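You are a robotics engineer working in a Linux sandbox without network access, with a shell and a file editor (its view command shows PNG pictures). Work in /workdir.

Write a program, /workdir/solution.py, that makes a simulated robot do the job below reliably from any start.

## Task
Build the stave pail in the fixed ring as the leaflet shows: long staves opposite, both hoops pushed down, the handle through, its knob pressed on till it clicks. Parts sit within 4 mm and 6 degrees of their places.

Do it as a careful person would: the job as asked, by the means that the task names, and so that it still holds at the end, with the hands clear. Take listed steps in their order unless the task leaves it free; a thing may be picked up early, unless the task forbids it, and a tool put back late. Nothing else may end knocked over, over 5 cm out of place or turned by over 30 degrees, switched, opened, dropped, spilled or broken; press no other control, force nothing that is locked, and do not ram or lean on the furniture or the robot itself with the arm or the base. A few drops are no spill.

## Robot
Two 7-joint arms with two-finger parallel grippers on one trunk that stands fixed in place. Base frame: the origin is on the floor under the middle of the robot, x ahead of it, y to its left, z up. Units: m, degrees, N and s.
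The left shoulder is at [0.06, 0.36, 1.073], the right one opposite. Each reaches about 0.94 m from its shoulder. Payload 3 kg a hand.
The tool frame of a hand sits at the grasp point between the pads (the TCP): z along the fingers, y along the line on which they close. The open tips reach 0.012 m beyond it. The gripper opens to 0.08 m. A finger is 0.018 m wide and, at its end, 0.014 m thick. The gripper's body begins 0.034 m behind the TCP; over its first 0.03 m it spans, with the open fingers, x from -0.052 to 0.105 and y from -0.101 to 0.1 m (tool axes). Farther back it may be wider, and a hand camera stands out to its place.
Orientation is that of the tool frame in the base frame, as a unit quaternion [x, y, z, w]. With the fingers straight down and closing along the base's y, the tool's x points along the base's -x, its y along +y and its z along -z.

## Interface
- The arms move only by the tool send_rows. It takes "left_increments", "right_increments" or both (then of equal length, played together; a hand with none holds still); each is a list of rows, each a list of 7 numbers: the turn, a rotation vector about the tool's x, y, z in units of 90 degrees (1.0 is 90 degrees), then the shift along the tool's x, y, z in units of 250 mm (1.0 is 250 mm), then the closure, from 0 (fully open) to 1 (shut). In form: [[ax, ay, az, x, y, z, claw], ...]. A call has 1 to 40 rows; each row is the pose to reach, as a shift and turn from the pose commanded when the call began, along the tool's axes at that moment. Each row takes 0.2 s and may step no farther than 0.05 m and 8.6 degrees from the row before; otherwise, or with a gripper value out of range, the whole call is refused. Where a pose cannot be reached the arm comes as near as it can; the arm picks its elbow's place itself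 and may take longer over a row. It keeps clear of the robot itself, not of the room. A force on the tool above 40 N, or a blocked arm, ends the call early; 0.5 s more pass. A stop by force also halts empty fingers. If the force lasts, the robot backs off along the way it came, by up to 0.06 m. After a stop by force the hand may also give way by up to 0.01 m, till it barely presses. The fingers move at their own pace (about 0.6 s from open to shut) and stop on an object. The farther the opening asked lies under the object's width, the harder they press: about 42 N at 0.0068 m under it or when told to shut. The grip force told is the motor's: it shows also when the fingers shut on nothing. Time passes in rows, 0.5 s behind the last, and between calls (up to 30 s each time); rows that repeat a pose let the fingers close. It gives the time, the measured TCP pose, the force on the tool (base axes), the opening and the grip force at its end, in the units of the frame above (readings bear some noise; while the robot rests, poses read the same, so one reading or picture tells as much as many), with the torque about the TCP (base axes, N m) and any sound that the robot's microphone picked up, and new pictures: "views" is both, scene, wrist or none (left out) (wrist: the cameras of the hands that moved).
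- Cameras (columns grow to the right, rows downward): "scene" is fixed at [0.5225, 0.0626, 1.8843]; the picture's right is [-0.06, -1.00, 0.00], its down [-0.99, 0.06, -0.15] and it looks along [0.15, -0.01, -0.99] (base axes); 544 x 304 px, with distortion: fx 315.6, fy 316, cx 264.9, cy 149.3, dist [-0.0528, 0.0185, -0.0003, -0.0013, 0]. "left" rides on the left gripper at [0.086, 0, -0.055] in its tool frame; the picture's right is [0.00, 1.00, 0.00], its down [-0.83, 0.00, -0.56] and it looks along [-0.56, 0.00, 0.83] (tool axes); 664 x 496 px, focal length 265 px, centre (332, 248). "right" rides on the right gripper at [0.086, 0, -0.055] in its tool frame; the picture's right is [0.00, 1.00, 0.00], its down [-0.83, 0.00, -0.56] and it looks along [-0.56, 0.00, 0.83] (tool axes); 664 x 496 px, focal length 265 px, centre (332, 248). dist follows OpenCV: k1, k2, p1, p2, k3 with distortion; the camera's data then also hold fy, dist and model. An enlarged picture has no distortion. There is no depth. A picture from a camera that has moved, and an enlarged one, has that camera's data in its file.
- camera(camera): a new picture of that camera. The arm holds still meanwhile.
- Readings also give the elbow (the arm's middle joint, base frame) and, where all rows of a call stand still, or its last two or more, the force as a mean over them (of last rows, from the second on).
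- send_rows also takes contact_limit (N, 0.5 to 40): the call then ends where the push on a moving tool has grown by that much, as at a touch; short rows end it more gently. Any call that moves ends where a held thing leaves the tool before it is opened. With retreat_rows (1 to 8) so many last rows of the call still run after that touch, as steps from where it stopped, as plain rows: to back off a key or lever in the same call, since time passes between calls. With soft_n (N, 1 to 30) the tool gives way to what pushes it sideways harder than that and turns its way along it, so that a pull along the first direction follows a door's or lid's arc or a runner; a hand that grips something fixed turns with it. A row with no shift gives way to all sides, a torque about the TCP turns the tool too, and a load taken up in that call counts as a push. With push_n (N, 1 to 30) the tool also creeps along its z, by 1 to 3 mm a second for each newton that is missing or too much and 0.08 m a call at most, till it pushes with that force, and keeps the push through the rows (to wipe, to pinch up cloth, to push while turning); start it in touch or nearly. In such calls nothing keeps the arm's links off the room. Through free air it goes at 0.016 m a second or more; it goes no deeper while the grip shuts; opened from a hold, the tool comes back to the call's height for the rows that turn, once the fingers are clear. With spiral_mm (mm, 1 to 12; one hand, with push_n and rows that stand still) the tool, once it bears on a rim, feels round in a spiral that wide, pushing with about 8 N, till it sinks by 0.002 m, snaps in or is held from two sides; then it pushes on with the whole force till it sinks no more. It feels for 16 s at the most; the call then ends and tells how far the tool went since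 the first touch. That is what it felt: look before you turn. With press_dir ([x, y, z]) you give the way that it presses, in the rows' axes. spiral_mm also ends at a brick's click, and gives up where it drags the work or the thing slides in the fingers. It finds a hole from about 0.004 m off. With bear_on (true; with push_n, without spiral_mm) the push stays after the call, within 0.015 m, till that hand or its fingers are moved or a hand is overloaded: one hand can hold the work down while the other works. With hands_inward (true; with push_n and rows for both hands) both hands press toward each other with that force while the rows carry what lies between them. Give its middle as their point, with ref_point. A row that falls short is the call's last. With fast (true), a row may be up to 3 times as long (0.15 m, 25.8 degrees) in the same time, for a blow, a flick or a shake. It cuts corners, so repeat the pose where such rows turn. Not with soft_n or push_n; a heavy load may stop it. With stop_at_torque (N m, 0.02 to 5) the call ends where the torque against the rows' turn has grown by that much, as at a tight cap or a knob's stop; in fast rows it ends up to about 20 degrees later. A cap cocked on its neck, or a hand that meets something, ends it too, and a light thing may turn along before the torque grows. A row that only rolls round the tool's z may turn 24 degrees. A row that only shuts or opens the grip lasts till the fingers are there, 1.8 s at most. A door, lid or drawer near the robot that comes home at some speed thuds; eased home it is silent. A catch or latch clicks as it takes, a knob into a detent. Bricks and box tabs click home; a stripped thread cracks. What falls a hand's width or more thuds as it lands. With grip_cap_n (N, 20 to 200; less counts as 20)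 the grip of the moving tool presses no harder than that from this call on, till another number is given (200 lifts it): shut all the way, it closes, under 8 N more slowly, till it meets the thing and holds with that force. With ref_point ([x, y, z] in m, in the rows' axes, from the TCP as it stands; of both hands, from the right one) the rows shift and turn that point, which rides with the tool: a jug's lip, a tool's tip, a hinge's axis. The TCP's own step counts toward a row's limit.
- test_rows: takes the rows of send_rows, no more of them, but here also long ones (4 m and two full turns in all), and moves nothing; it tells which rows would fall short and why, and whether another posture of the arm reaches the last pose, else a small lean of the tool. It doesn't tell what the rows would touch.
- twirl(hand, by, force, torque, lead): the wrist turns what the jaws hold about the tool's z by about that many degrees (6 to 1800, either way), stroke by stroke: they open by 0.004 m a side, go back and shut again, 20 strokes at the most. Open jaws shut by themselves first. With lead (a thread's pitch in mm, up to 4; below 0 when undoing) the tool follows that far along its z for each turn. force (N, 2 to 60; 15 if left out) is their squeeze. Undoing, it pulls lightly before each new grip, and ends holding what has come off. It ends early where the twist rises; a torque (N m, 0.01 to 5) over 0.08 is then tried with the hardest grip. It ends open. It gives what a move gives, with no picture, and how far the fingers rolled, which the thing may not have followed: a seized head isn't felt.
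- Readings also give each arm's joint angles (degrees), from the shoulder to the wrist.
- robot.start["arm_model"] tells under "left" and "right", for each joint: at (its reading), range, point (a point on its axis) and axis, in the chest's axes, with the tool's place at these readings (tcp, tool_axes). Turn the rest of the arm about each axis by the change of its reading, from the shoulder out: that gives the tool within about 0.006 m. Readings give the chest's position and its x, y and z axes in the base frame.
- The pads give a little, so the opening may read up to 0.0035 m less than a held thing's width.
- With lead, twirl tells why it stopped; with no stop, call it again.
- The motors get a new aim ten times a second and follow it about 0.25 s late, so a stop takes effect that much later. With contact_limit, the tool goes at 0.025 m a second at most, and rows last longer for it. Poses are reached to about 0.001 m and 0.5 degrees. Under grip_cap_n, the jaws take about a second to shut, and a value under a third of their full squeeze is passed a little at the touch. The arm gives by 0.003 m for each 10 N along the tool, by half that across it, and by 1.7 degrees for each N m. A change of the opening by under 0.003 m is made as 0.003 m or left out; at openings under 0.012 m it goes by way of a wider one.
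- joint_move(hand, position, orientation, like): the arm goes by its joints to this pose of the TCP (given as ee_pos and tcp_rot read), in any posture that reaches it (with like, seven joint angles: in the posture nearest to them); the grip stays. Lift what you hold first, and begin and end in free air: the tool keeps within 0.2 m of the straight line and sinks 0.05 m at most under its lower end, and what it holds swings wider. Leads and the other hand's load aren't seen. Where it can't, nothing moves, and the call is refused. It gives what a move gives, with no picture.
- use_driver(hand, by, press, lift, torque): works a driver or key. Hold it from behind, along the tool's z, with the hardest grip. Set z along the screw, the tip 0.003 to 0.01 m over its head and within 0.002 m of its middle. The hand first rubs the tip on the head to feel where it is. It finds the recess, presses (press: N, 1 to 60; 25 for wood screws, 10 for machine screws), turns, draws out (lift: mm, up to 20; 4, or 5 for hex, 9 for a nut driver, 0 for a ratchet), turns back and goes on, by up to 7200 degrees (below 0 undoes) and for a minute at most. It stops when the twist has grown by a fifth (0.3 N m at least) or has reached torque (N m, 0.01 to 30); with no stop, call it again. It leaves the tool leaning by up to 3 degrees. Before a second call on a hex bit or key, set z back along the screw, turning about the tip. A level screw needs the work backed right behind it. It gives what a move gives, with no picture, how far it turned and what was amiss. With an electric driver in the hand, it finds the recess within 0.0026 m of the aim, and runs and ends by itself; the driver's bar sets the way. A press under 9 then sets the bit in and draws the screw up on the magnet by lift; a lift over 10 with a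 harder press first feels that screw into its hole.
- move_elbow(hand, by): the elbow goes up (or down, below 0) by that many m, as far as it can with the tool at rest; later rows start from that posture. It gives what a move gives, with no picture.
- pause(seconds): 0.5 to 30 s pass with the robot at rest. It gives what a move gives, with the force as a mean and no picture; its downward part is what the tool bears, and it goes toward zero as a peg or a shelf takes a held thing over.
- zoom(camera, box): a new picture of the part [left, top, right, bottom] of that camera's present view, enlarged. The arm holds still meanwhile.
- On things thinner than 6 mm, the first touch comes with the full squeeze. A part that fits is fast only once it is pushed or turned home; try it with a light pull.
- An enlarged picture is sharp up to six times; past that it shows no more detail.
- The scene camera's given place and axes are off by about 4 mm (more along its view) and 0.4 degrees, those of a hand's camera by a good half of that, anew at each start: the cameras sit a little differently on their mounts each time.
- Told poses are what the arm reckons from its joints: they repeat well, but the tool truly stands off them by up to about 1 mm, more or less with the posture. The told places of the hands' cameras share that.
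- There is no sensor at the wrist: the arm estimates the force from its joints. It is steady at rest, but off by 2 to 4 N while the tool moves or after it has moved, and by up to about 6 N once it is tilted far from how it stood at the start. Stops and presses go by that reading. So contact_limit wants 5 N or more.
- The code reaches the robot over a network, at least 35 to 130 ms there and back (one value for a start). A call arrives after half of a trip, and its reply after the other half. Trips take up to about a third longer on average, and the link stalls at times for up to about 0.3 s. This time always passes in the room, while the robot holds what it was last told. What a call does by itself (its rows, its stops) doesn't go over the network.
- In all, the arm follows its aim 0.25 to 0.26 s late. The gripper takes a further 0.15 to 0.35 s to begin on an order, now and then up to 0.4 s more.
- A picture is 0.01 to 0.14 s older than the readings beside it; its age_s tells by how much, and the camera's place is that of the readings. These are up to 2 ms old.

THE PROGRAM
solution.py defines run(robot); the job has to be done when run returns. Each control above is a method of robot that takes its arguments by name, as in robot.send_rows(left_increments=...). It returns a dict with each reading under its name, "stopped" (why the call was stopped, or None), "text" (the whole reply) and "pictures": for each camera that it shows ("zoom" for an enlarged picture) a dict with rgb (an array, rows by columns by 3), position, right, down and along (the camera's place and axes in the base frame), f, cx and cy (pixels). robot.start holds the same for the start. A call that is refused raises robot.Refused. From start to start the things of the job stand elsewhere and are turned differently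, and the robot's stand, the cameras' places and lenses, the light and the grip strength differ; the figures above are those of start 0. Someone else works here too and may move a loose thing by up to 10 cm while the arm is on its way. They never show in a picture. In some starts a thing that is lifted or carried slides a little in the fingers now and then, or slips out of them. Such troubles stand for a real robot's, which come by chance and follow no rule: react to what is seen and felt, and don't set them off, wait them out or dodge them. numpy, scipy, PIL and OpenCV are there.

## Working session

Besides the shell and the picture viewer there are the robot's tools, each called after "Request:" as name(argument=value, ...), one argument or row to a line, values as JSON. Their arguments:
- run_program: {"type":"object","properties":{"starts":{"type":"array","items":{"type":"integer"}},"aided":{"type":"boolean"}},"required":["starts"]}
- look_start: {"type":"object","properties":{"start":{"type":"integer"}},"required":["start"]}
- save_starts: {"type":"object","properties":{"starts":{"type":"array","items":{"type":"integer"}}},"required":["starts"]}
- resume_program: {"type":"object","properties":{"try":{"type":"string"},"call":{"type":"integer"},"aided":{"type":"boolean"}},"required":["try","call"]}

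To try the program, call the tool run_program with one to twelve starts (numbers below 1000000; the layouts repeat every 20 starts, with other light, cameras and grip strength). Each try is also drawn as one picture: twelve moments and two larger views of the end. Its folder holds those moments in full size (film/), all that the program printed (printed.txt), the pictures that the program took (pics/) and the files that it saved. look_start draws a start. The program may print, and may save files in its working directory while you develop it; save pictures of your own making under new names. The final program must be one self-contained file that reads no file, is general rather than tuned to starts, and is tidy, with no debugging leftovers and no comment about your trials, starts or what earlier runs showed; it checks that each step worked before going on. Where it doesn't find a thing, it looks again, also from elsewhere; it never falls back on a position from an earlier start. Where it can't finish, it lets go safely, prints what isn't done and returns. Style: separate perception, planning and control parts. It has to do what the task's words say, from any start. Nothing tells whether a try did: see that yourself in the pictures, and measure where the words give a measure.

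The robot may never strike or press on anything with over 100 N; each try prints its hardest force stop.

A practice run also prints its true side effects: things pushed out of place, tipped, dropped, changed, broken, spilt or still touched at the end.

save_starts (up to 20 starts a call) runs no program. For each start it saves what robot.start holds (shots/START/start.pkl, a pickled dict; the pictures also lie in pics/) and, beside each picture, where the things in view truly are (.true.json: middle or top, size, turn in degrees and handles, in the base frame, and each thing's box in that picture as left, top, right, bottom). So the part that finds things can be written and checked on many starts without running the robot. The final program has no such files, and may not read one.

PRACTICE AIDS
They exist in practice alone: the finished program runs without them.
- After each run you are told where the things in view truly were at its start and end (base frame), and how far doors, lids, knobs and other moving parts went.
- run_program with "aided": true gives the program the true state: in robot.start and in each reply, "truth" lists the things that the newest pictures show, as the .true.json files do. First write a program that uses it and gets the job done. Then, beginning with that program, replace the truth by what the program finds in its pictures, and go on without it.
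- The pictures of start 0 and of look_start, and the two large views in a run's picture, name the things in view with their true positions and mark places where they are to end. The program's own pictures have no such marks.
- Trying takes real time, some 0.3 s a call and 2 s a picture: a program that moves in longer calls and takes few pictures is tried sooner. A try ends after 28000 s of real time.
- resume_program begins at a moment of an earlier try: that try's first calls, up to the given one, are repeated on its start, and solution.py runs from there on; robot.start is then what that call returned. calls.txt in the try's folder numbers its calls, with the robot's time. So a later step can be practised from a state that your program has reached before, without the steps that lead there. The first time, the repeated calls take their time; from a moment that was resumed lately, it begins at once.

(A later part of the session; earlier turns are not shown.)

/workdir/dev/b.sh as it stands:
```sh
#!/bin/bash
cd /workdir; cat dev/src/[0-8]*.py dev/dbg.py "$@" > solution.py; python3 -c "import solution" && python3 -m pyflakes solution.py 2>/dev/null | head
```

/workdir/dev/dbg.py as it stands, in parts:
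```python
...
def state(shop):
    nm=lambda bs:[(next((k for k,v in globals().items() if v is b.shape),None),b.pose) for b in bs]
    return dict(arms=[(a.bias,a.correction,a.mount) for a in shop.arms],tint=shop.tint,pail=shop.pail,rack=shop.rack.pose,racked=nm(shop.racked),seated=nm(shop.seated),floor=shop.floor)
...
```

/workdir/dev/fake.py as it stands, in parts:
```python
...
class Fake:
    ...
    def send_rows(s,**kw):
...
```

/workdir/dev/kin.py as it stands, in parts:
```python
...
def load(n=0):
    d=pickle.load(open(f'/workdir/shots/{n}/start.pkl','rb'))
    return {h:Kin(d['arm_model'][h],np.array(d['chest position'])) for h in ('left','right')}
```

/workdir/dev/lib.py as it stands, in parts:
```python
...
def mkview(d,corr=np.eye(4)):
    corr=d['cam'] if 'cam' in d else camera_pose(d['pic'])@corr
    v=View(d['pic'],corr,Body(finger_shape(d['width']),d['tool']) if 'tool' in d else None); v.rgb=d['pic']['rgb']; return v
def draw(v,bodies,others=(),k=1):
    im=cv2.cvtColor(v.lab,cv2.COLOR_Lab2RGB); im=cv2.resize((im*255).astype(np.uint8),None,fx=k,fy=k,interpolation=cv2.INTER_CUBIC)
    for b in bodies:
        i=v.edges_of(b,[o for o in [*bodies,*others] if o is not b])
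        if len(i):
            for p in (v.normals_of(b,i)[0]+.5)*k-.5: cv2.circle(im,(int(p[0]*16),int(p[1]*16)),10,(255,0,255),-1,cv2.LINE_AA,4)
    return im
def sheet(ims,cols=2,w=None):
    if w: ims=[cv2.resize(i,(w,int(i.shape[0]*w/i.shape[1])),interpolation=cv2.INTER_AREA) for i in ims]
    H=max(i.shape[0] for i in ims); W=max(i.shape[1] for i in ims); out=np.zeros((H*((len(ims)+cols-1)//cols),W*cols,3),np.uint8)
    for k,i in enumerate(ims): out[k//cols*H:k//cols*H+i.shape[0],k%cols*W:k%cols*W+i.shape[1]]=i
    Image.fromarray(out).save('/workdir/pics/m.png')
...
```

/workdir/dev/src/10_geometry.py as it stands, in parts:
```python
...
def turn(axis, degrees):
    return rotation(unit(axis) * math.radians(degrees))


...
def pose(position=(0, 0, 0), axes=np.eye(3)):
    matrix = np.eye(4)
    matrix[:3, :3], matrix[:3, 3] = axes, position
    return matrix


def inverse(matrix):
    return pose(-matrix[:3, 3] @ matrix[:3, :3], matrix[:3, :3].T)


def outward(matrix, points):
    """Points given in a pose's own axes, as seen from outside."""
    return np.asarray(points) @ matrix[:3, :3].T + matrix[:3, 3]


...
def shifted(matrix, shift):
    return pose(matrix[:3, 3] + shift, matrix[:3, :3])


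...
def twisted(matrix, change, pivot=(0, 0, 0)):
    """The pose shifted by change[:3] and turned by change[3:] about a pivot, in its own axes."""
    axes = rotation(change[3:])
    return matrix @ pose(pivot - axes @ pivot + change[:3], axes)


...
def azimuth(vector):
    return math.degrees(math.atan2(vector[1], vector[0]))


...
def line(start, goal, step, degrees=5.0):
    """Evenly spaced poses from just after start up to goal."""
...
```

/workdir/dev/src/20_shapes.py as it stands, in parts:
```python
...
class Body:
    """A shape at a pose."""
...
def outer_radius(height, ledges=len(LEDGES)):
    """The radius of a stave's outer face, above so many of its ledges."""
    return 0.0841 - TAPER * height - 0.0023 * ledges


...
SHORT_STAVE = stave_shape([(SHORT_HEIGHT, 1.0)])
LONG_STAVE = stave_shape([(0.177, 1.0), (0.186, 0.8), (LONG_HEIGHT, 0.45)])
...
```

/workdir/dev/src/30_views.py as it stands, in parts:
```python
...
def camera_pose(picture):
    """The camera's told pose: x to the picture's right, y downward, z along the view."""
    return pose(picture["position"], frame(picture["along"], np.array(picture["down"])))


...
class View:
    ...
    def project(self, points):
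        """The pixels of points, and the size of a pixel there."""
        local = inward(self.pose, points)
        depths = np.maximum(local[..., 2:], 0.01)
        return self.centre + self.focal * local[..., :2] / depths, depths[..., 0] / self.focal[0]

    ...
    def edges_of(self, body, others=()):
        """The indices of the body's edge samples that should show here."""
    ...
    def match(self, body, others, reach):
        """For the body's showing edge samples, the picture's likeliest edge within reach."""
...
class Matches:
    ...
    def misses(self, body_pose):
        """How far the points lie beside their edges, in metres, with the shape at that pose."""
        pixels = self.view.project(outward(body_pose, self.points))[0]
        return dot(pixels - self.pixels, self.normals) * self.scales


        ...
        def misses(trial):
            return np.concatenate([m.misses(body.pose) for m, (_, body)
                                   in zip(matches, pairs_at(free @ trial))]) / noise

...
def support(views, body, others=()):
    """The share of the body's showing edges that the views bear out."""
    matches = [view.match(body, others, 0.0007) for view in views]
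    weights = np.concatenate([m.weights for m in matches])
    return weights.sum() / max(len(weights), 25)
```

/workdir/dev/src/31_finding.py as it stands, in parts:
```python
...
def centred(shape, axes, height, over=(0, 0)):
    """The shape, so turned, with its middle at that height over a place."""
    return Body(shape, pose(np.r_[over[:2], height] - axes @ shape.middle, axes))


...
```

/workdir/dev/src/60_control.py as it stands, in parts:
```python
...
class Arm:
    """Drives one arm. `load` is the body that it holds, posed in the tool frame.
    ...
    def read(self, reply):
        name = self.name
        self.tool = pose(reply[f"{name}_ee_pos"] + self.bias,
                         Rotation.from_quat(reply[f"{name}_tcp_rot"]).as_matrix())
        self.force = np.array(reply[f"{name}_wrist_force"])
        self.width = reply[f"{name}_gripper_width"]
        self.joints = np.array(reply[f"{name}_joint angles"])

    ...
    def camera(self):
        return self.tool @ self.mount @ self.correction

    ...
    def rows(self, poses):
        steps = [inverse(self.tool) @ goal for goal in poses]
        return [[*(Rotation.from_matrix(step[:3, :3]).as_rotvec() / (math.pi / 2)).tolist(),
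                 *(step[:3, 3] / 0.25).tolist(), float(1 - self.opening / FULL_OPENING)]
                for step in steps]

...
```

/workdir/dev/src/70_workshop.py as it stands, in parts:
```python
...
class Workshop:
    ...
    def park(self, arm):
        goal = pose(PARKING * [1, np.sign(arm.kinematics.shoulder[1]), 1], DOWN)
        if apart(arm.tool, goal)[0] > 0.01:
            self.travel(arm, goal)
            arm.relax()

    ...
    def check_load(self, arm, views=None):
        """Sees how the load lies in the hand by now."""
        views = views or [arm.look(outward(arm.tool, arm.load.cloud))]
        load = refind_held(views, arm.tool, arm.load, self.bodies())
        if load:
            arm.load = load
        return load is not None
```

```bash
cd /workdir; cat > /tmp/a.py <<'E'
exec(open('dev/lib.py').read())
L=pickle.load(open('runs/024_start1/log.pkl','rb'))
G=globals()
B=lambda x: Body(G[x[0]],x[1])
print([(r['fn'][7:],r['views'][0]['call']) for r in L])
ims=[]
for r in L:
    if r['views'][0]['call'] in (163,196,201,269):
        v=mkview(r['views'][0]); 
        if r['fn']=='refind_racked':
            b=Body(G[r['args'][0]],r['out']); others=[B(x) for x in r['args'][2]]
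        else:
            b=Body(G[r['args'][1][0]],r['args'][0]@r['args'][1][1]); others=[B(x) for x in r['args'][2]]
        ims.append(draw(v,[b],others,k=1))
        t=min(r['views'][0]['truth'],key=lambda t:np.linalg.norm(np.array(t['centre'])-b.middle)); print(t)
sheet(ims,2)
E
rm -f pics/m.png; python3 /tmp/a.py
```

```text
[('racked', 95), ('held', 100), ('held', 105), ('held', 107), ('seated', 114), ('racked', 127), ('held', 132), ('held', 139), ('held', 141), ('held', 147), ('seated', 154), ('racked', 163), ('held', 168), ('held', 173), ('held', 175), ('seated', 184), ('racked', 196), ('held', 201), ('held', 206), ('held', 208), ('racked', 221), ('held', 226), ('held', 232), ('held', 234), ('held', 240), ('held', 246), ('seated', 254), ('racked', 264), ('held', 269), ('held', 274), ('held', 276), ('held', 282), ('held', 288), ('racked', 300), ('held', 305), ('held', 311), ('held', 313), ('seated', 321), ('racked', 332), ('held', 337), ('held', 342), ('held', 344), ('racked', 359), ('held', 364)]
{'name': 'short stave', 'centre': [0.649, -0.097, 0.81], 'size': [0.021, 0.051, 0.125], 'yaw': -180.0, 'tilt': 0, 'foot_top_z': [0.748, 0.873]}
{'name': 'short stave', 'centre': [0.785, -0.097, 0.81], 'size': [0.021, 0.051, 0.125], 'yaw': -180.0, 'tilt': 0, 'foot_top_z': [0.748, 0.873]}
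{'name': 'short stave', 'centre': [0.784, -0.097, 0.86], 'size': [0.021, 0.051, 0.125], 'yaw': -179.0, 'tilt': 0, 'foot_top_z': [0.797, 0.922]}
{'name': 'short stave', 'centre': [0.783, -0.181, 0.86], 'size': [0.021, 0.051, 0.125], 'yaw': 179.0, 'tilt': 0, 'foot_top_z': [0.798, 0.923]}
```

View /workdir/pics/m.png

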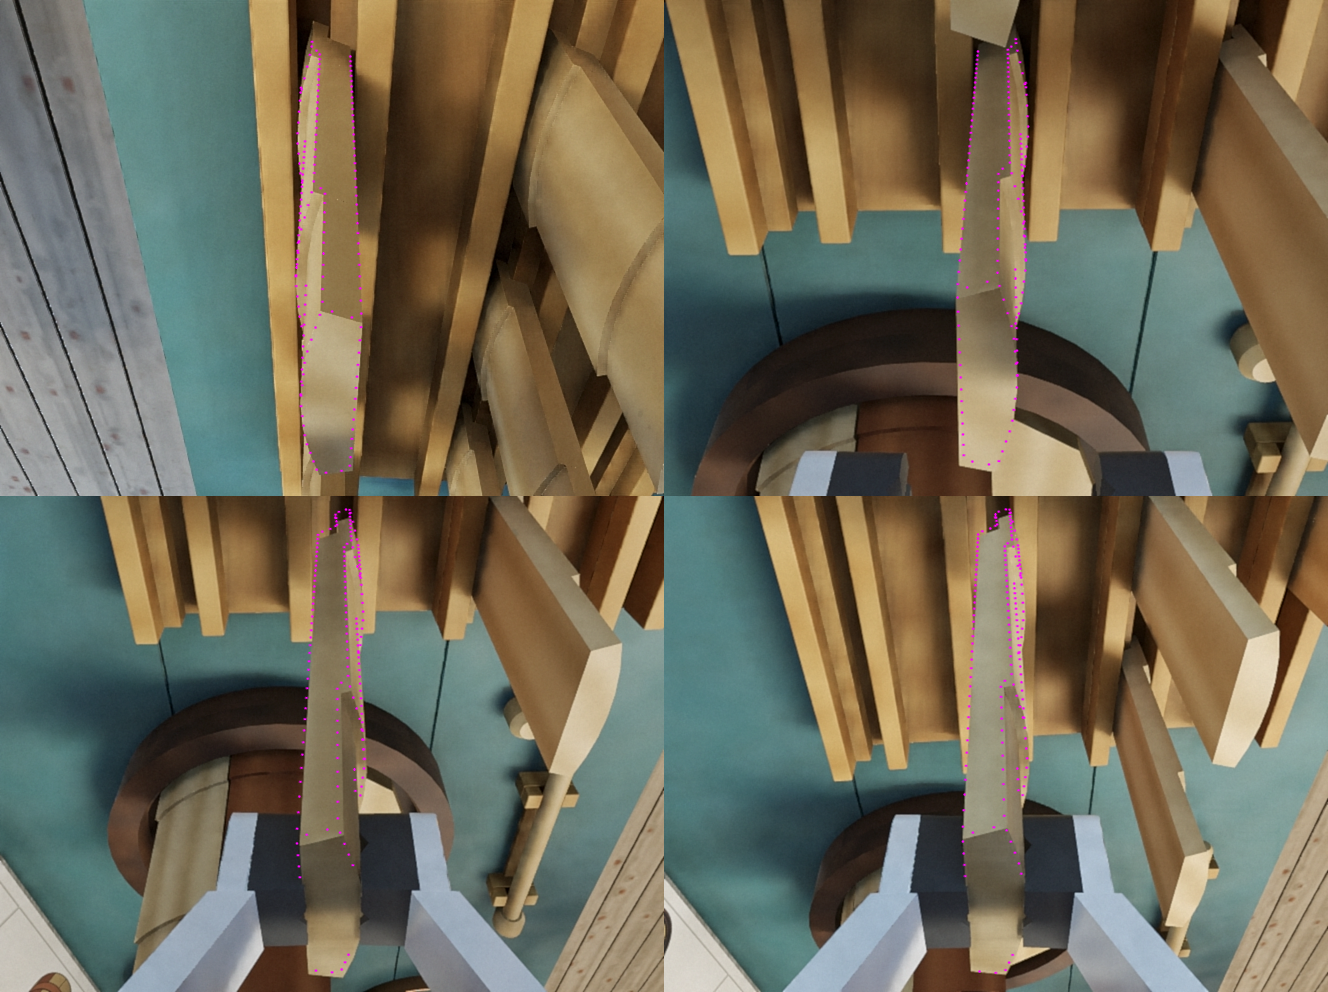

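```bash
cd /workdir; cat > /tmp/a.py <<'E'
exec(open('dev/lib.py').read())
L=pickle.load(open('runs/024_start1/log.pkl','rb'))
G=globals()
B=lambda x: Body(G[x[0]],x[1])
ims=[]
for r in L:
    if r['views'][0]['call'] in (201,206,232,274,342):
        v=mkview(r['views'][0]); 
        b=Body(G[r['args'][1][0]],r['args'][0]@r['args'][1][1]); others=[B(x) for x in r['args'][2]]
        im=draw(v,[b],others,k=4); raw=draw(v,[],k=4)
        p=(v.project(outward(b.pose,[[.079,0,.015]]))[0][0]*4).astype(int); x0=p[0]-130; y0=max(p[1]-150,0)
        ims.append(np.vstack([im[y0:y0+400,x0:x0+260],raw[y0:y0+400,x0:x0+260]]))
sheet(ims,5)
E
rm -f pics/m.png; python3 /tmp/a.py
```

```text
(no output)
```

View /workdir/pics/m.png

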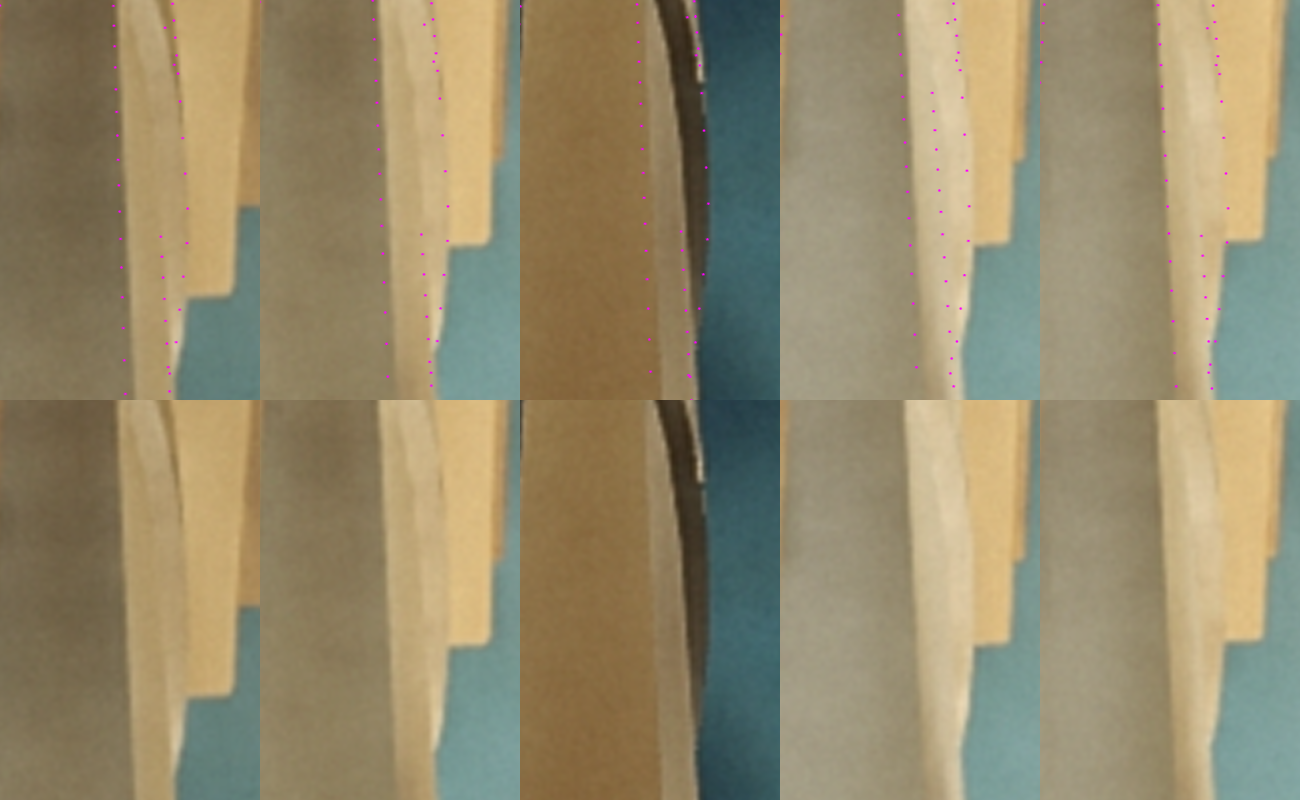

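```bash
cd /workdir; cat > /tmp/a.py <<'E'
exec(open('dev/lib.py').read())
L=pickle.load(open('runs/024_start1/log.pkl','rb'))
G=globals()
B=lambda x: Body(G[x[0]],x[1])
ims=[]
for r in L:
    if r['views'][0]['call'] in (201,232,269,305):
        v=mkview(r['views'][0]); 
        b=Body(G[r['args'][1][0]],r['args'][0]@r['args'][1][1]); others=[B(x) for x in r['args'][2]]
        im=draw(v,[b],others,k=4); raw=draw(v,[],k=4)
        P=v.project(b.cloud)[0]*4; p=P[P[:,1].argmin()].astype(int); x0=p[0]-160; y0=max(p[1]-50,0)
        ims.append(np.vstack([im[y0:y0+400,x0:x0+320],raw[y0:y0+400,x0:x0+320]]))
sheet(ims,4)
E
rm -f pics/m.png; python3 /tmp/a.py
```

```text
(no output)
```

View /workdir/pics/m.png

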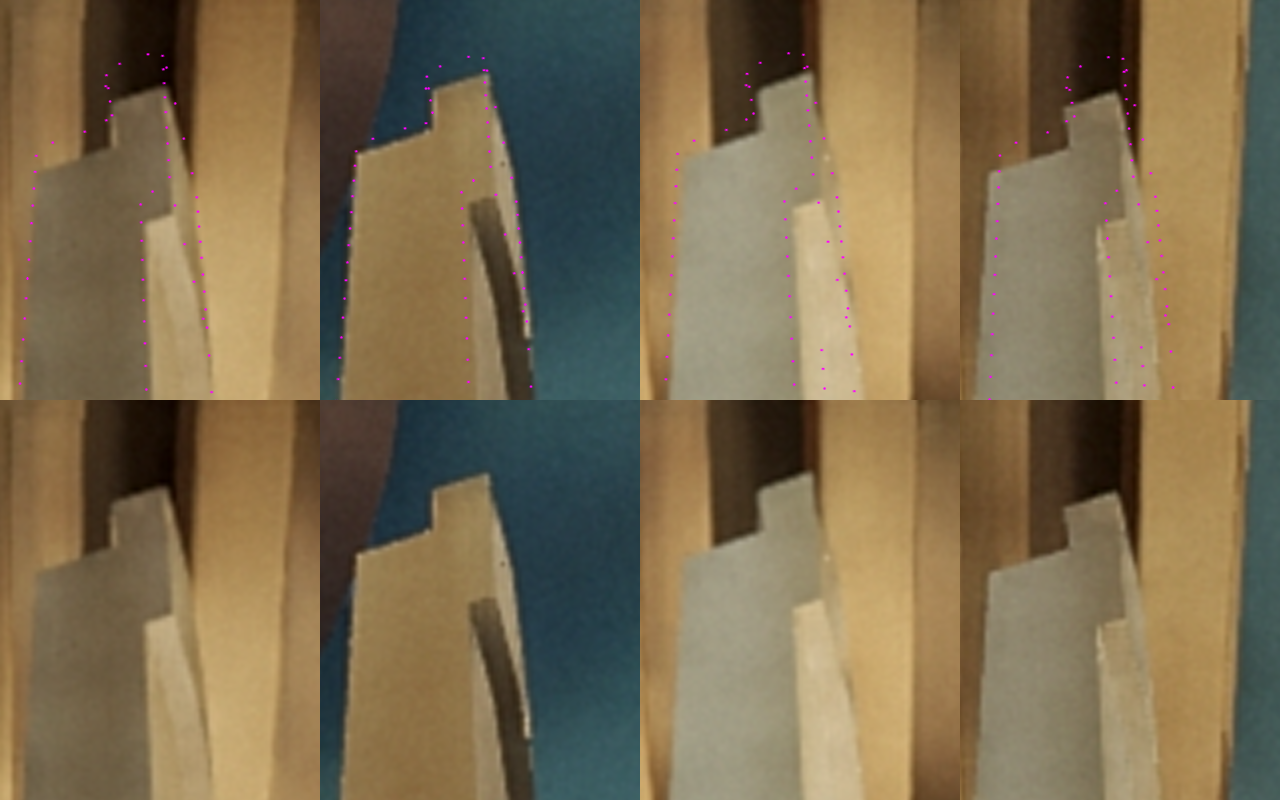

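```bash
cd /workdir; cat > /tmp/a.py <<'E'
exec(open('dev/lib.py').read())
L=pickle.load(open('runs/024_start1/log.pkl','rb'))
S=pickle.load(open('runs/024_start1/state.pkl','rb'))
for b,c,m in S['arms']: print(b*1e3,c[:3,3]*1e3,np.degrees(Rotation.from_matrix(c[:3,:3]).as_rotvec()),m[:3,3]*1e3)
print(S['pail'])
for r in L[:24]:
    d=r['views'][0]; p=d['pic']; m=inverse(d['tool'])@d['cam']
    print(r['fn'][7:],d['call'],d['arm'],round(p['f'],1),round(p['cx'],1),round(p['cy'],1),p['rgb'].shape,m[:3,3]*1e3,np.degrees(Rotation.from_matrix(m[:3,:3]).as_rotvec()),p.get('age_s'), np.round(d['width']*1e3,1))
E
python3 /tmp/a.py
```

```text
[0. 0. 0.] [0.3  0.21 1.66] [-0.04  0.07 -0.11] [ 85.4   -0.68 -54.7 ]
[ 1.15 -1.19  0.54] [ 1.01 -2.74 -2.46] [-0.29 -0.29  0.1 ] [ 86.43   0.53 -54.25]
[[ 1.    0.    0.    0.81]
 [-0.    1.    0.    0.1 ]
 [ 0.    0.    1.    0.75]
 [ 0.    0.    0.    1.  ]]
racked 95 right 389.2 333.5 336.0 (496, 664, 3) [ 90.2    1.46 -55.61] [-26.72 -27.25  87.23] 0.106 72.0
held 100 right 296.3 337.6 262.5 (496, 664, 3) [ 89.95   1.51 -55.61] [-26.71 -27.23  87.15] 0.088 43.2
held 105 right 298.0 332.6 259.8 (496, 664, 3) [ 88.76   1.86 -54.51] [-26.8  -27.24  87.3 ] 0.097 43.0
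held 107 right 301.7 331.4 259.4 (496, 664, 3) [ 88.72   1.72 -54.56] [-26.78 -27.12  87.38] 0.096 43.0
seated 114 right 370.6 334.1 315.8 (496, 664, 3) [ 89.18   1.62 -54.6 ] [-26.83 -27.19  87.34] 0.09 72.0
racked 127 left 926.5 328.5 14.0 (496, 664, 3) [ 84.38   0.4  -53.35] [-26.94 -26.68  86.97] 0.084 72.0
held 132 left 1154.0 345.1 -295.9 (496, 664, 3) [ 84.33   0.93 -53.21] [-26.87 -26.84  86.91] 0.093 42.7
held 139 left 1134.1 338.4 -277.9 (496, 664, 3) [ 84.76   0.25 -52.91] [-26.94 -26.7   86.96] 0.099 42.7
held 141 left 1105.5 336.2 -254.3 (496, 664, 3) [ 85.39   0.48 -53.03] [-26.87 -26.72  86.92] 0.105 42.7
held 147 left 1093.9 329.9 -246.9 (496, 664, 3) [ 84.37   0.13 -53.09] [-26.96 -26.62  86.94] 0.086 42.7
seated 154 left 922.1 333.7 -12.7 (496, 664, 3) [ 84.95  -0.12 -52.92] [-26.96 -26.7   86.94] 0.092 71.8
racked 163 left 651.3 327.1 331.5 (496, 664, 3) [ 84.15   0.53 -53.11] [-26.87 -26.92  86.98] 0.104 28.6
held 168 left 509.0 332.0 244.2 (496, 664, 3) [ 84.13   0.46 -53.53] [-26.89 -26.8   87.  ] 0.103 9.1
held 173 left 502.1 328.2 236.6 (496, 664, 3) [ 84.27   0.01 -53.26] [-26.78 -26.64  87.06] 0.084 9.1
held 175 left 502.1 330.1 236.6 (496, 664, 3) [ 84.22  -0.08 -53.27] [-26.8  -26.71  86.89] 0.094 9.1
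seated 184 left 1019.8 243.6 422.9 (496, 664, 3) [ 84.56   0.08 -53.36] [-26.78 -26.75  86.98] 0.102 24.0
racked 196 right 699.8 338.6 242.7 (496, 664, 3) [ 88.34   1.75 -54.83] [-26.83 -27.21  87.27] 0.077 27.8
held 201 right 538.6 335.0 156.6 (496, 664, 3) [ 88.62   1.5  -54.52] [-26.85 -27.14  87.21] 0.09 9.4
held 206 right 538.6 333.0 150.5 (496, 664, 3) [ 88.73   1.88 -54.64] [-26.84 -27.16  87.33] 0.089 9.4
held 208 right 536.9 330.0 149.8 (496, 664, 3) [ 88.76   1.47 -54.81] [-26.82 -27.05  87.24] 0.091 9.4
racked 221 left 727.8 329.3 245.3 (496, 664, 3) [ 84.68   0.14 -53.71] [-26.88 -26.67  87.04] 0.095 28.1
held 226 left 552.1 333.0 156.4 (496, 664, 3) [ 84.52  -0.4  -53.22] [-26.89 -26.68  87.  ] 0.078 9.4
held 232 left 552.1 333.0 150.2 (496, 664, 3) [ 84.52   0.4  -53.22] [-26.83 -26.96  86.97] 0.09 9.4
held 234 left 550.4 329.9 150.5 (496, 664, 3) [ 84.25   0.63 -53.53] [-26.88 -26.9   86.99] 0.092 9.4
```

```bash
cd /workdir; cat > dev/e1.py <<'E'
def run(robot):
    a=Arm(robot,'right'); np.set_printoptions(precision=2,suppress=True)
    def show(tag,r):
        T=pose(r['right_ee_pos'],Rotation.from_quat(r['right_tcp_rot']).as_matrix()); s=''
        if r.get('pictures'):
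            c=camera_pose(list(r['pictures'].values())[0]); m=inverse(T)@c; s=(c[:3,3]*1e3,m[:3,3]*1e3,np.degrees(Rotation.from_matrix(m[:3,:3]).as_rotvec()))
        print(tag,r['time'],T[:3,3]*1e3,r['right_tcp_rot'],*s)
    for d in ([0.1,0.05,0.0],[0.0,0.1,0.03],[0.05,0,-0.02]):
        g=shifted(a.tool,d)@pose(axes=turn(Z,30))
        r=robot.send_rows(right_increments=a.rows(line(a.tool,g,.03)),views='wrist'); show('rows',r); a.read(r)
        r=robot.camera(camera='right'); show('cam',r)
        r=robot.pause(seconds=1.0); show('pause',r)
        r=robot.camera(camera='right'); show('cam',r); a.read(r)
    print(list(r.keys()))
E
dev/b.sh dev/e1.py
```

```text
(no output)
```

Request:
run_program(
  starts=[1],
)

```text
start 1: the program crashed; ended at 2 s after 2 calls; force stops 0; side effects: none; picture: runs/025_start1/film.png
truly, at the start (base frame, m): long stave middle [0.854, -0.263, 0.843], turned -180.0 degrees; short stave middle [0.785, -0.18, 0.81], turned -180.0 degrees; short stave middle [0.785, -0.097, 0.81], turned -180.0 degrees; short stave middle [0.717, -0.263, 0.81], turned -180.0 degrees; short stave middle [0.717, -0.18, 0.81], turned -180.0 degrees; long stave middle [0.854, -0.097, 0.843], turned -180.0 degrees; short stave middle [0.717, -0.097, 0.81], turned -180.0 degrees; short stave middle [0.649, -0.263, 0.81], turned -180.0 degrees; short stave middle [0.649, -0.18, 0.81], turned -180.0 degrees; short stave middle [0.649, -0.097, 0.81], turned -180.0 degrees; broad hoop middle [0.87, 0.335, 0.749], turned -90.0 degrees; narrow hoop middle [0.688, 0.414, 0.746], turned -86.0 degrees; pail handle middle [0.644, 0.134, 0.758], turned 0.0 degrees; handle knob middle [0.671, 0.014, 0.75], turned -19.0 degrees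; pail bottom middle [0.81, 0.1, 0.761], turned -90.0 degrees
truly, at the end (base frame, m): long stave middle [0.854, -0.263, 0.843], turned -180.0 degrees; short stave middle [0.785, -0.18, 0.81], turned -180.0 degrees; short stave middle [0.785, -0.097, 0.81], turned -180.0 degrees; short stave middle [0.717, -0.263, 0.81], turned -180.0 degrees; short stave middle [0.717, -0.18, 0.81], turned -180.0 degrees; long stave middle [0.854, -0.097, 0.843], turned -180.0 degrees; short stave middle [0.717, -0.097, 0.81], turned -180.0 degrees; short stave middle [0.649, -0.263, 0.81], turned -180.0 degrees; short stave middle [0.649, -0.18, 0.81], turned -180.0 degrees; short stave middle [0.649, -0.097, 0.81], turned -180.0 degrees; broad hoop middle [0.87, 0.335, 0.749], turned -90.0 degrees; narrow hoop middle [0.688, 0.414, 0.746], turned -86.0 degrees; pail handle middle [0.644, 0.134, 0.758], turned 0.0 degrees; handle knob middle [0.671, 0.014, 0.75], turned -19.0 degrees; pail bottom middle [0.81, 0.1, 0.761], turned -90.0 degrees
rows 2.0 [ 635.5 -181.  1068.9] [0.258, 0.966, -0.001, 0.001] [ 560.3 -137.7 1122.9] [ 86.64  -0.04 -54.21] [-26.66 -26.78  87.1 ]
Traceback (most recent call last):
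  File "solution.py", line 1638, in run
    r=robot.camera(camera='right'); show('cam',r)
                                    ~~~~^^^^^^^^^
  File "solution.py", line 1631, in show
    T=pose(r['right_ee_pos'],Rotation.from_quat(r['right_tcp_rot']).as_matrix()); s=''
           ~^^^^^^^^^^^^^^^^
KeyError: 'right_ee_pos'
```

```bash
cd /workdir; cat > dev/e1.py <<'E'
def run(robot):
    a=Arm(robot,'right'); np.set_printoptions(precision=2,suppress=True)
    def show(tag,r):
        if 'right_ee_pos' in r: a.read(r)
        T=a.tool; s=''
        if r.get('pictures'):
            c=camera_pose(list(r['pictures'].values())[0]); m=inverse(T)@c; s=(c[:3,3]*1e3,m[:3,3]*1e3,np.degrees(Rotation.from_matrix(m[:3,:3]).as_rotvec()))
        print(tag,r.get('time'),T[:3,3]*1e3,r.get('right_tcp_rot',''),*s)
    for d in ([0.1,0.05,0.0],[0.0,0.1,0.03],[0.05,0,-0.02],[0,0,.002],[0,0,-.002]):
        g=shifted(a.tool,d)@pose(axes=turn(Z,30*(np.abs(d).max()>.01)))
        r=robot.send_rows(right_increments=a.rows(line(a.tool,g,.03)),views='wrist'); show('rows',r)
        r=robot.camera(camera='right'); show('cam',r)
        r=robot.pause(seconds=1.0); show('pause',r)
        r=robot.camera(camera='right'); show('cam',r)
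    print(list(r.keys()),r['text'])
E
dev/b.sh dev/e1.py
```

```text
(no output)
```

Request:
run_program(
  starts=[1],
)

```text
start 1: the program ran to its end; ended at 16 s after 20 calls; force stops 0; side effects: none; picture: runs/026_start1/film.png
truly, at the start (base frame, m): long stave middle [0.854, -0.263, 0.843], turned -180.0 degrees; short stave middle [0.785, -0.18, 0.81], turned -180.0 degrees; short stave middle [0.785, -0.097, 0.81], turned -180.0 degrees; short stave middle [0.717, -0.263, 0.81], turned -180.0 degrees; short stave middle [0.717, -0.18, 0.81], turned -180.0 degrees; long stave middle [0.854, -0.097, 0.843], turned -180.0 degrees; short stave middle [0.717, -0.097, 0.81], turned -180.0 degrees; short stave middle [0.649, -0.263, 0.81], turned -180.0 degrees; short stave middle [0.649, -0.18, 0.81], turned -180.0 degrees; short stave middle [0.649, -0.097, 0.81], turned -180.0 degrees; broad hoop middle [0.87, 0.335, 0.749], turned -90.0 degrees; narrow hoop middle [0.688, 0.414, 0.746], turned -86.0 degrees; pail handle middle [0.644, 0.134, 0.758], turned 0.0 degrees; handle knob middle [0.671, 0.014, 0.75], turned -19.0 degrees; pail bottom middle [0.81, 0.1, 0.761], turned -90.0 degrees
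truly, at the end (base frame, m): long stave middle [0.854, -0.263, 0.843], turned -180.0 degrees; short stave middle [0.785, -0.18, 0.81], turned -180.0 degrees; short stave middle [0.785, -0.097, 0.81], turned -180.0 degrees; short stave middle [0.717, -0.263, 0.81], turned -180.0 degrees; short stave middle [0.717, -0.18, 0.81], turned -180.0 degrees; long stave middle [0.854, -0.097, 0.843], turned -180.0 degrees; short stave middle [0.717, -0.097, 0.81], turned -180.0 degrees; short stave middle [0.649, -0.263, 0.81], turned -180.0 degrees; short stave middle [0.649, -0.18, 0.81], turned -180.0 degrees; short stave middle [0.649, -0.097, 0.81], turned -180.0 degrees; broad hoop middle [0.87, 0.335, 0.749], turned -90.0 degrees; narrow hoop middle [0.688, 0.414, 0.746], turned -86.0 degrees; pail handle middle [0.644, 0.134, 0.758], turned 0.0 degrees; handle knob middle [0.671, 0.014, 0.75], turned -19.0 degrees; pail bottom middle [0.81, 0.1, 0.761], turned -90.0 degrees
rows 2.0 [ 635.5 -181.  1068.9] [0.258, 0.966, -0.001, 0.001] [ 560.3 -137.7 1122.9] [ 86.64  -0.04 -54.21] [-26.66 -26.78  87.1 ]
cam None [ 635.5 -181.  1068.9]  [ 560.4 -137.7 1123. ] [ 86.56   0.01 -54.31] [-26.64 -26.78  87.11]
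pause 3.6 [ 635.4 -181.2 1068.7] [0.258, 0.966, -0.001, 0.0]
cam None [ 635.4 -181.2 1068.7]  [ 560.2 -137.9 1122.8] [ 86.75  -0.07 -54.14] [-26.74 -26.82  87.08]
rows 5.6 [ 636.   -80.9 1098. ] [0.5, 0.866, -0.002, 0.002] [ 592.    -6.1 1151.8] [ 86.48  -0.79 -54.27] [-26.71 -26.85  87.1 ]
cam None [ 636.   -80.9 1098. ]  [ 591.6   -6.2 1152. ] [ 86.6   -1.18 -54.47] [-26.71 -26.82  87.08]
pause 7.2 [ 635.6  -81.  1098.4] [0.499, 0.866, -0.001, 0.001]
cam None [ 635.6  -81.  1098.4]  [ 591.5   -6.4 1152.3] [ 86.51  -0.78 -54.14] [-26.82 -26.9   87.05]
rows 9.2 [ 685.2  -80.5 1079.2] [0.707, 0.707, 0.001, 0.0] [ 684.3    5.6 1133.4] [ 86.18  -0.82 -54.08] [-26.81 -26.86  87.11]
cam None [ 685.2  -80.5 1079.2]  [ 684.5    5.6 1133.4] [ 86.18  -0.62 -54.08] [-26.82 -26.85  87.08]
pause 10.8 [ 685.4  -80.9 1079. ] [0.706, 0.708, 0.002, 0.001]
cam None [ 685.4  -80.9 1079. ]  [ 684.3    5.3 1133.2] [ 86.28  -0.63 -54.08] [-26.71 -26.99  87.12]
rows 11.7 [ 685.7  -81.1 1080.5] [0.706, 0.708, 0.002, 0.001] [ 684.3    5.2 1134.8] [ 86.38  -0.93 -54.18] [-26.73 -26.99  87.12]
cam None [ 685.7  -81.1 1080.5]  [ 684.3    5.2 1134.8] [ 86.38  -0.93 -54.18] [-26.73 -26.98  87.12]
pause 13.2 [ 685.7  -81.1 1080.4] [0.706, 0.708, 0.002, 0.001]
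cam None [ 685.7  -81.1 1080.4]  [ 684.3    5.2 1134.7] [ 86.38  -0.93 -54.18] [-26.73 -26.99  87.12]
rows 14.0 [ 685.6  -80.8 1078.3] [0.706, 0.708, 0.002, 0.001] [ 684.4    5.3 1132.6] [ 86.18  -0.73 -54.18] [-26.72 -27.02  87.12]
cam None [ 685.6  -80.8 1078.3]  [ 684.4    5.3 1132.6] [ 86.18  -0.73 -54.18] [-26.72 -27.01  87.12]
pause 15.6 [ 685.6  -80.8 1078.6] [0.706, 0.708, 0.002, 0.001]
cam None [ 685.6  -80.8 1078.6]  [ 684.4    5.3 1132.8] [ 86.18  -0.73 -54.08] [-26.73 -26.99  87.13]
['stopped', 'text', 'taken', 'pictures'] taken
```

```bash
cd /workdir; cat > /tmp/a.py <<'E'
exec(open('dev/lib.py').read())
L=pickle.load(open('runs/024_start1/log.pkl','rb'))
G=globals()
B=lambda x: Body(G[x[0]],x[1])
ims=[]
for r in L:
    d=r['views'][0]
    if d['call'] in (163,196,221,264):
        v=mkview(d); b=Body(G[r['args'][0]],r['out'])
        t=min(d['truth'],key=lambda t:np.linalg.norm(np.array(t['centre'])-b.middle))
        b=centred(b.shape,turn(Z,180),.8105-.0005,np.array(t['centre'])+[-.0001,-.0007,0])
        im=draw(v,[b],[],k=2)
        P=v.project(b.cloud)[0]*2; x0=int(P[:,0].mean())-165
        ims.append(im[:,x0:x0+330])
sheet(ims,4)
E
rm -f pics/m.png; python3 /tmp/a.py
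```

```text
(no output)
```

View /workdir/pics/m.png

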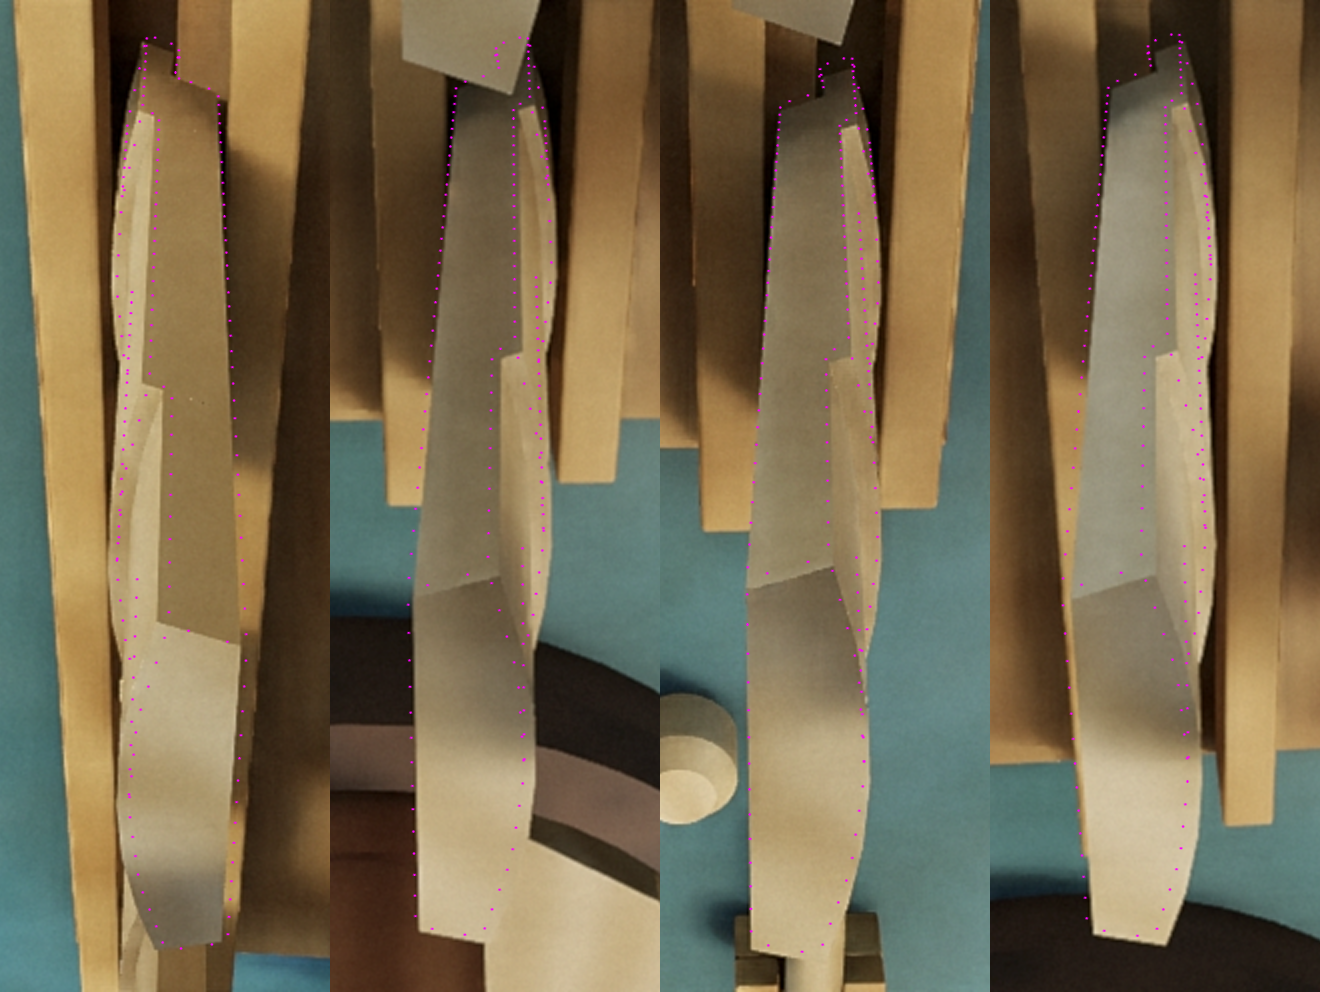

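```bash
cd /workdir; cat > /tmp/a.py <<'E'
exec(open('dev/lib.py').read())
L=pickle.load(open('runs/024_start1/log.pkl','rb'))
G=globals()
B=lambda x: Body(G[x[0]],x[1])
names=['in0','in1','o0a','o0b','o1a','o1b','o2a','o2b','side0','side1','ledge1','ledge2','top','shoulder','foot','tongue_in','tside']
def basis(p,n):
    b=np.zeros(len(names)); z=p[2]; s=z/.125; I=names.index
    if n[2]>.9:
        b[I('ledge1' if z<.03 else 'ledge2' if z<.1 else 'top')]=1 if z<.13 else 0
    elif n[2]<-.9: b[I('foot' if z<.001 else 'shoulder')]=1
    elif n[0]<-.9:
        if z<.0121 and p[0]>.074: b[I('tongue_in')]=1
        else: b[0],b[1]=1-s,s
    elif n[0]>.9:
        r=np.hypot(*p[:2]); k=int(round((outer_radius(z,0)-r)/.0023)); k=min(max(k,0),2); lo,hi=[(0,.0275),(.0275,.0915),(.0915,.125)][k]; u=(z-lo)/(hi-lo); b[2+2*k],b[3+2*k]=1-u,u
    elif z<.17:
        if z<.0119: b[I('tside')]=1
        else: b[8],b[9]=1-s,s
    return b
def disp(shape):
    out=np.zeros((len(shape.points),3,len(names)))
    for i,(p,t,ns) in enumerate(zip(shape.points,shape.tangents,shape.normals)):
        A=np.array([ns[0],ns[1],t]); rhs=np.array([basis(p,ns[0]),basis(p,ns[1]),np.zeros(len(names))])
        out[i]=np.linalg.pinv(A,rcond=.2)@rhs
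    return out
D={s:disp(s) for s in (SHORT_STAVE,LONG_STAVE)}; P0={s:s.points.copy() for s in D}
items=[]
for r in L:
    d=r['views'][0]; v=mkview(d); sh=G[r['args'][0] if r['fn']!='refind_held' else r['args'][1][0]]
    if sh is LONG_STAVE: continue
    b=Body(sh,r['out'] if r['fn']!='refind_held' else r['args'][0]@r['out'])
    t=min(d['truth'],key=lambda t:np.linalg.norm(np.array(t['centre'])-b.middle))
    if t['tilt']==0:
        yaw=azimuth(b.pose[:3,0]); b=centred(sh,turn(Z,yaw),t['centre'][2],np.array(t['centre'])+[-.0001,-.0007,0])
        items.append([v,b,[B(x) for x in r['args'][2]],np.zeros(6),d['call']])
print(len(items))
th=np.zeros(len(names)); sl=np.r_[.0008,.0008,.0008,.005,.005,.012]
for it,width in enumerate((.002,.0015,.001,.0007,.0007,.0007)):
    for s in D: s.points=P0[s]+D[s]@th
    n=len(names); N=n+6*len(items); H=np.zeros((N,N)); g=np.zeros(N)
    H[:n,:n]+=np.eye(n)/.001**2; g[:n]+=th/.001**2
    for k,(v,b,o,x,c) in enumerate(items):
        bp=twisted(b.pose,x,b.shape.middle); body=Body(b.shape,bp); idx=v.edges_of(body,o); m=v.match(body,o,width); e=m.misses(bp)
        J=np.zeros((len(e),N)); pts=m.points.copy()
        for j in range(n): m.points=pts+D[b.shape][idx,:,j]*1e-5; J[:,j]=(m.misses(bp)-e)/1e-5
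        m.points=pts
        for j in range(6): J[:,n+6*k+j]=(m.misses(twisted(b.pose,x+np.eye(6)[j]*1e-5,b.shape.middle))-e)/1e-5
        sg=max(.3*width,.0002); w=m.weights/(1+(e/sg)**2)/sg**2*.3
        H+=(J.T*w)@J; g+=J.T@(w*e); sl_=slice(n+6*k,n+6*k+6); H[sl_,sl_]+=np.diag(1/sl**2); g[sl_]+=x/sl**2
    st=-np.linalg.solve(H,g); th+=st[:n]
    for k,i in enumerate(items): i[3]=i[3]+st[n+6*k:n+6*k+6]
sd=np.sqrt(np.diag(np.linalg.inv(H)))[:n]
for a,b_,c in zip(names,th,sd): print(a,'%.2f ±%.2f'%(b_*1e3,c*1e3))
for i in items: print(i[4],i[3][:3]*1e3,np.degrees(i[3][3:]),'%.2f'%support([i[0]],Body(i[1].shape,twisted(i[1].pose,i[3],i[1].shape.middle)),i[2]))
E
python3 /tmp/a.py
```

```text
17
in0 0.24 ±0.19
in1 0.08 ±0.19
o0a 0.09 ±0.20
o0b 0.26 ±0.17
o1a 0.27 ±0.18
o1b 0.40 ±0.17
o2a 0.39 ±0.18
o2b 0.53 ±0.18
side0 0.33 ±0.23
side1 -0.07 ±0.11
ledge1 0.75 ±0.46
ledge2 0.43 ±0.29
top -0.16 ±0.23
shoulder -0.43 ±0.58
foot -0.21 ±0.90
tongue_in -0.25 ±0.21
tside -1.19 ±0.57
163 [ 0.62 -0.04  0.04] [0.04 0.02 0.44] 0.90
168 [-0.57 -0.27 -0.34] [ 0.07  0.14 -0.12] 0.80
184 [0.14 0.55 0.44] [-0.07  0.   -0.07] 0.86
196 [ 0.52 -0.33  0.57] [ 0.04 -0.02 -0.66] 0.88
201 [ 0.24 -0.51 -0.4 ] [-0.01  0.16 -0.15] 0.87
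221 [ 0.07 -0.74  0.41] [ 0.05 -0.03 -0.87] 0.81
226 [-0.2  -0.18 -0.77] [ 0.   -0.13 -0.3 ] 0.80
254 [ 0.3  -0.04  0.16] [0.01 0.   0.33] 0.81
264 [ 0.67 -0.42  0.65] [ 0.04 -0.01 -0.74] 0.85
269 [-0.18 -0.59  0.02] [ 0.03 -0.24  0.05] 0.82
300 [-0.8   0.01  0.09] [ 0.01 -0.09 -0.6 ] 0.87
305 [-0.39 -0.01 -0.78] [ 0.03 -0.3  -0.3 ] 0.83
321 [0.48 0.41 1.12] [-0.09  0.11 -0.8 ] 0.84
332 [ 0.49 -0.25  0.45] [ 0.06 -0.01 -0.74] 0.90
337 [ 0.34  0.07 -0.31] [-0.    0.34 -0.05] 0.85
359 [ 0.28 -0.38  0.33] [ 0.04 -0.11 -0.59] 0.87
364 [-0.16 -0.7  -0.58] [-0.02  0.19  0.25] 0.84
```

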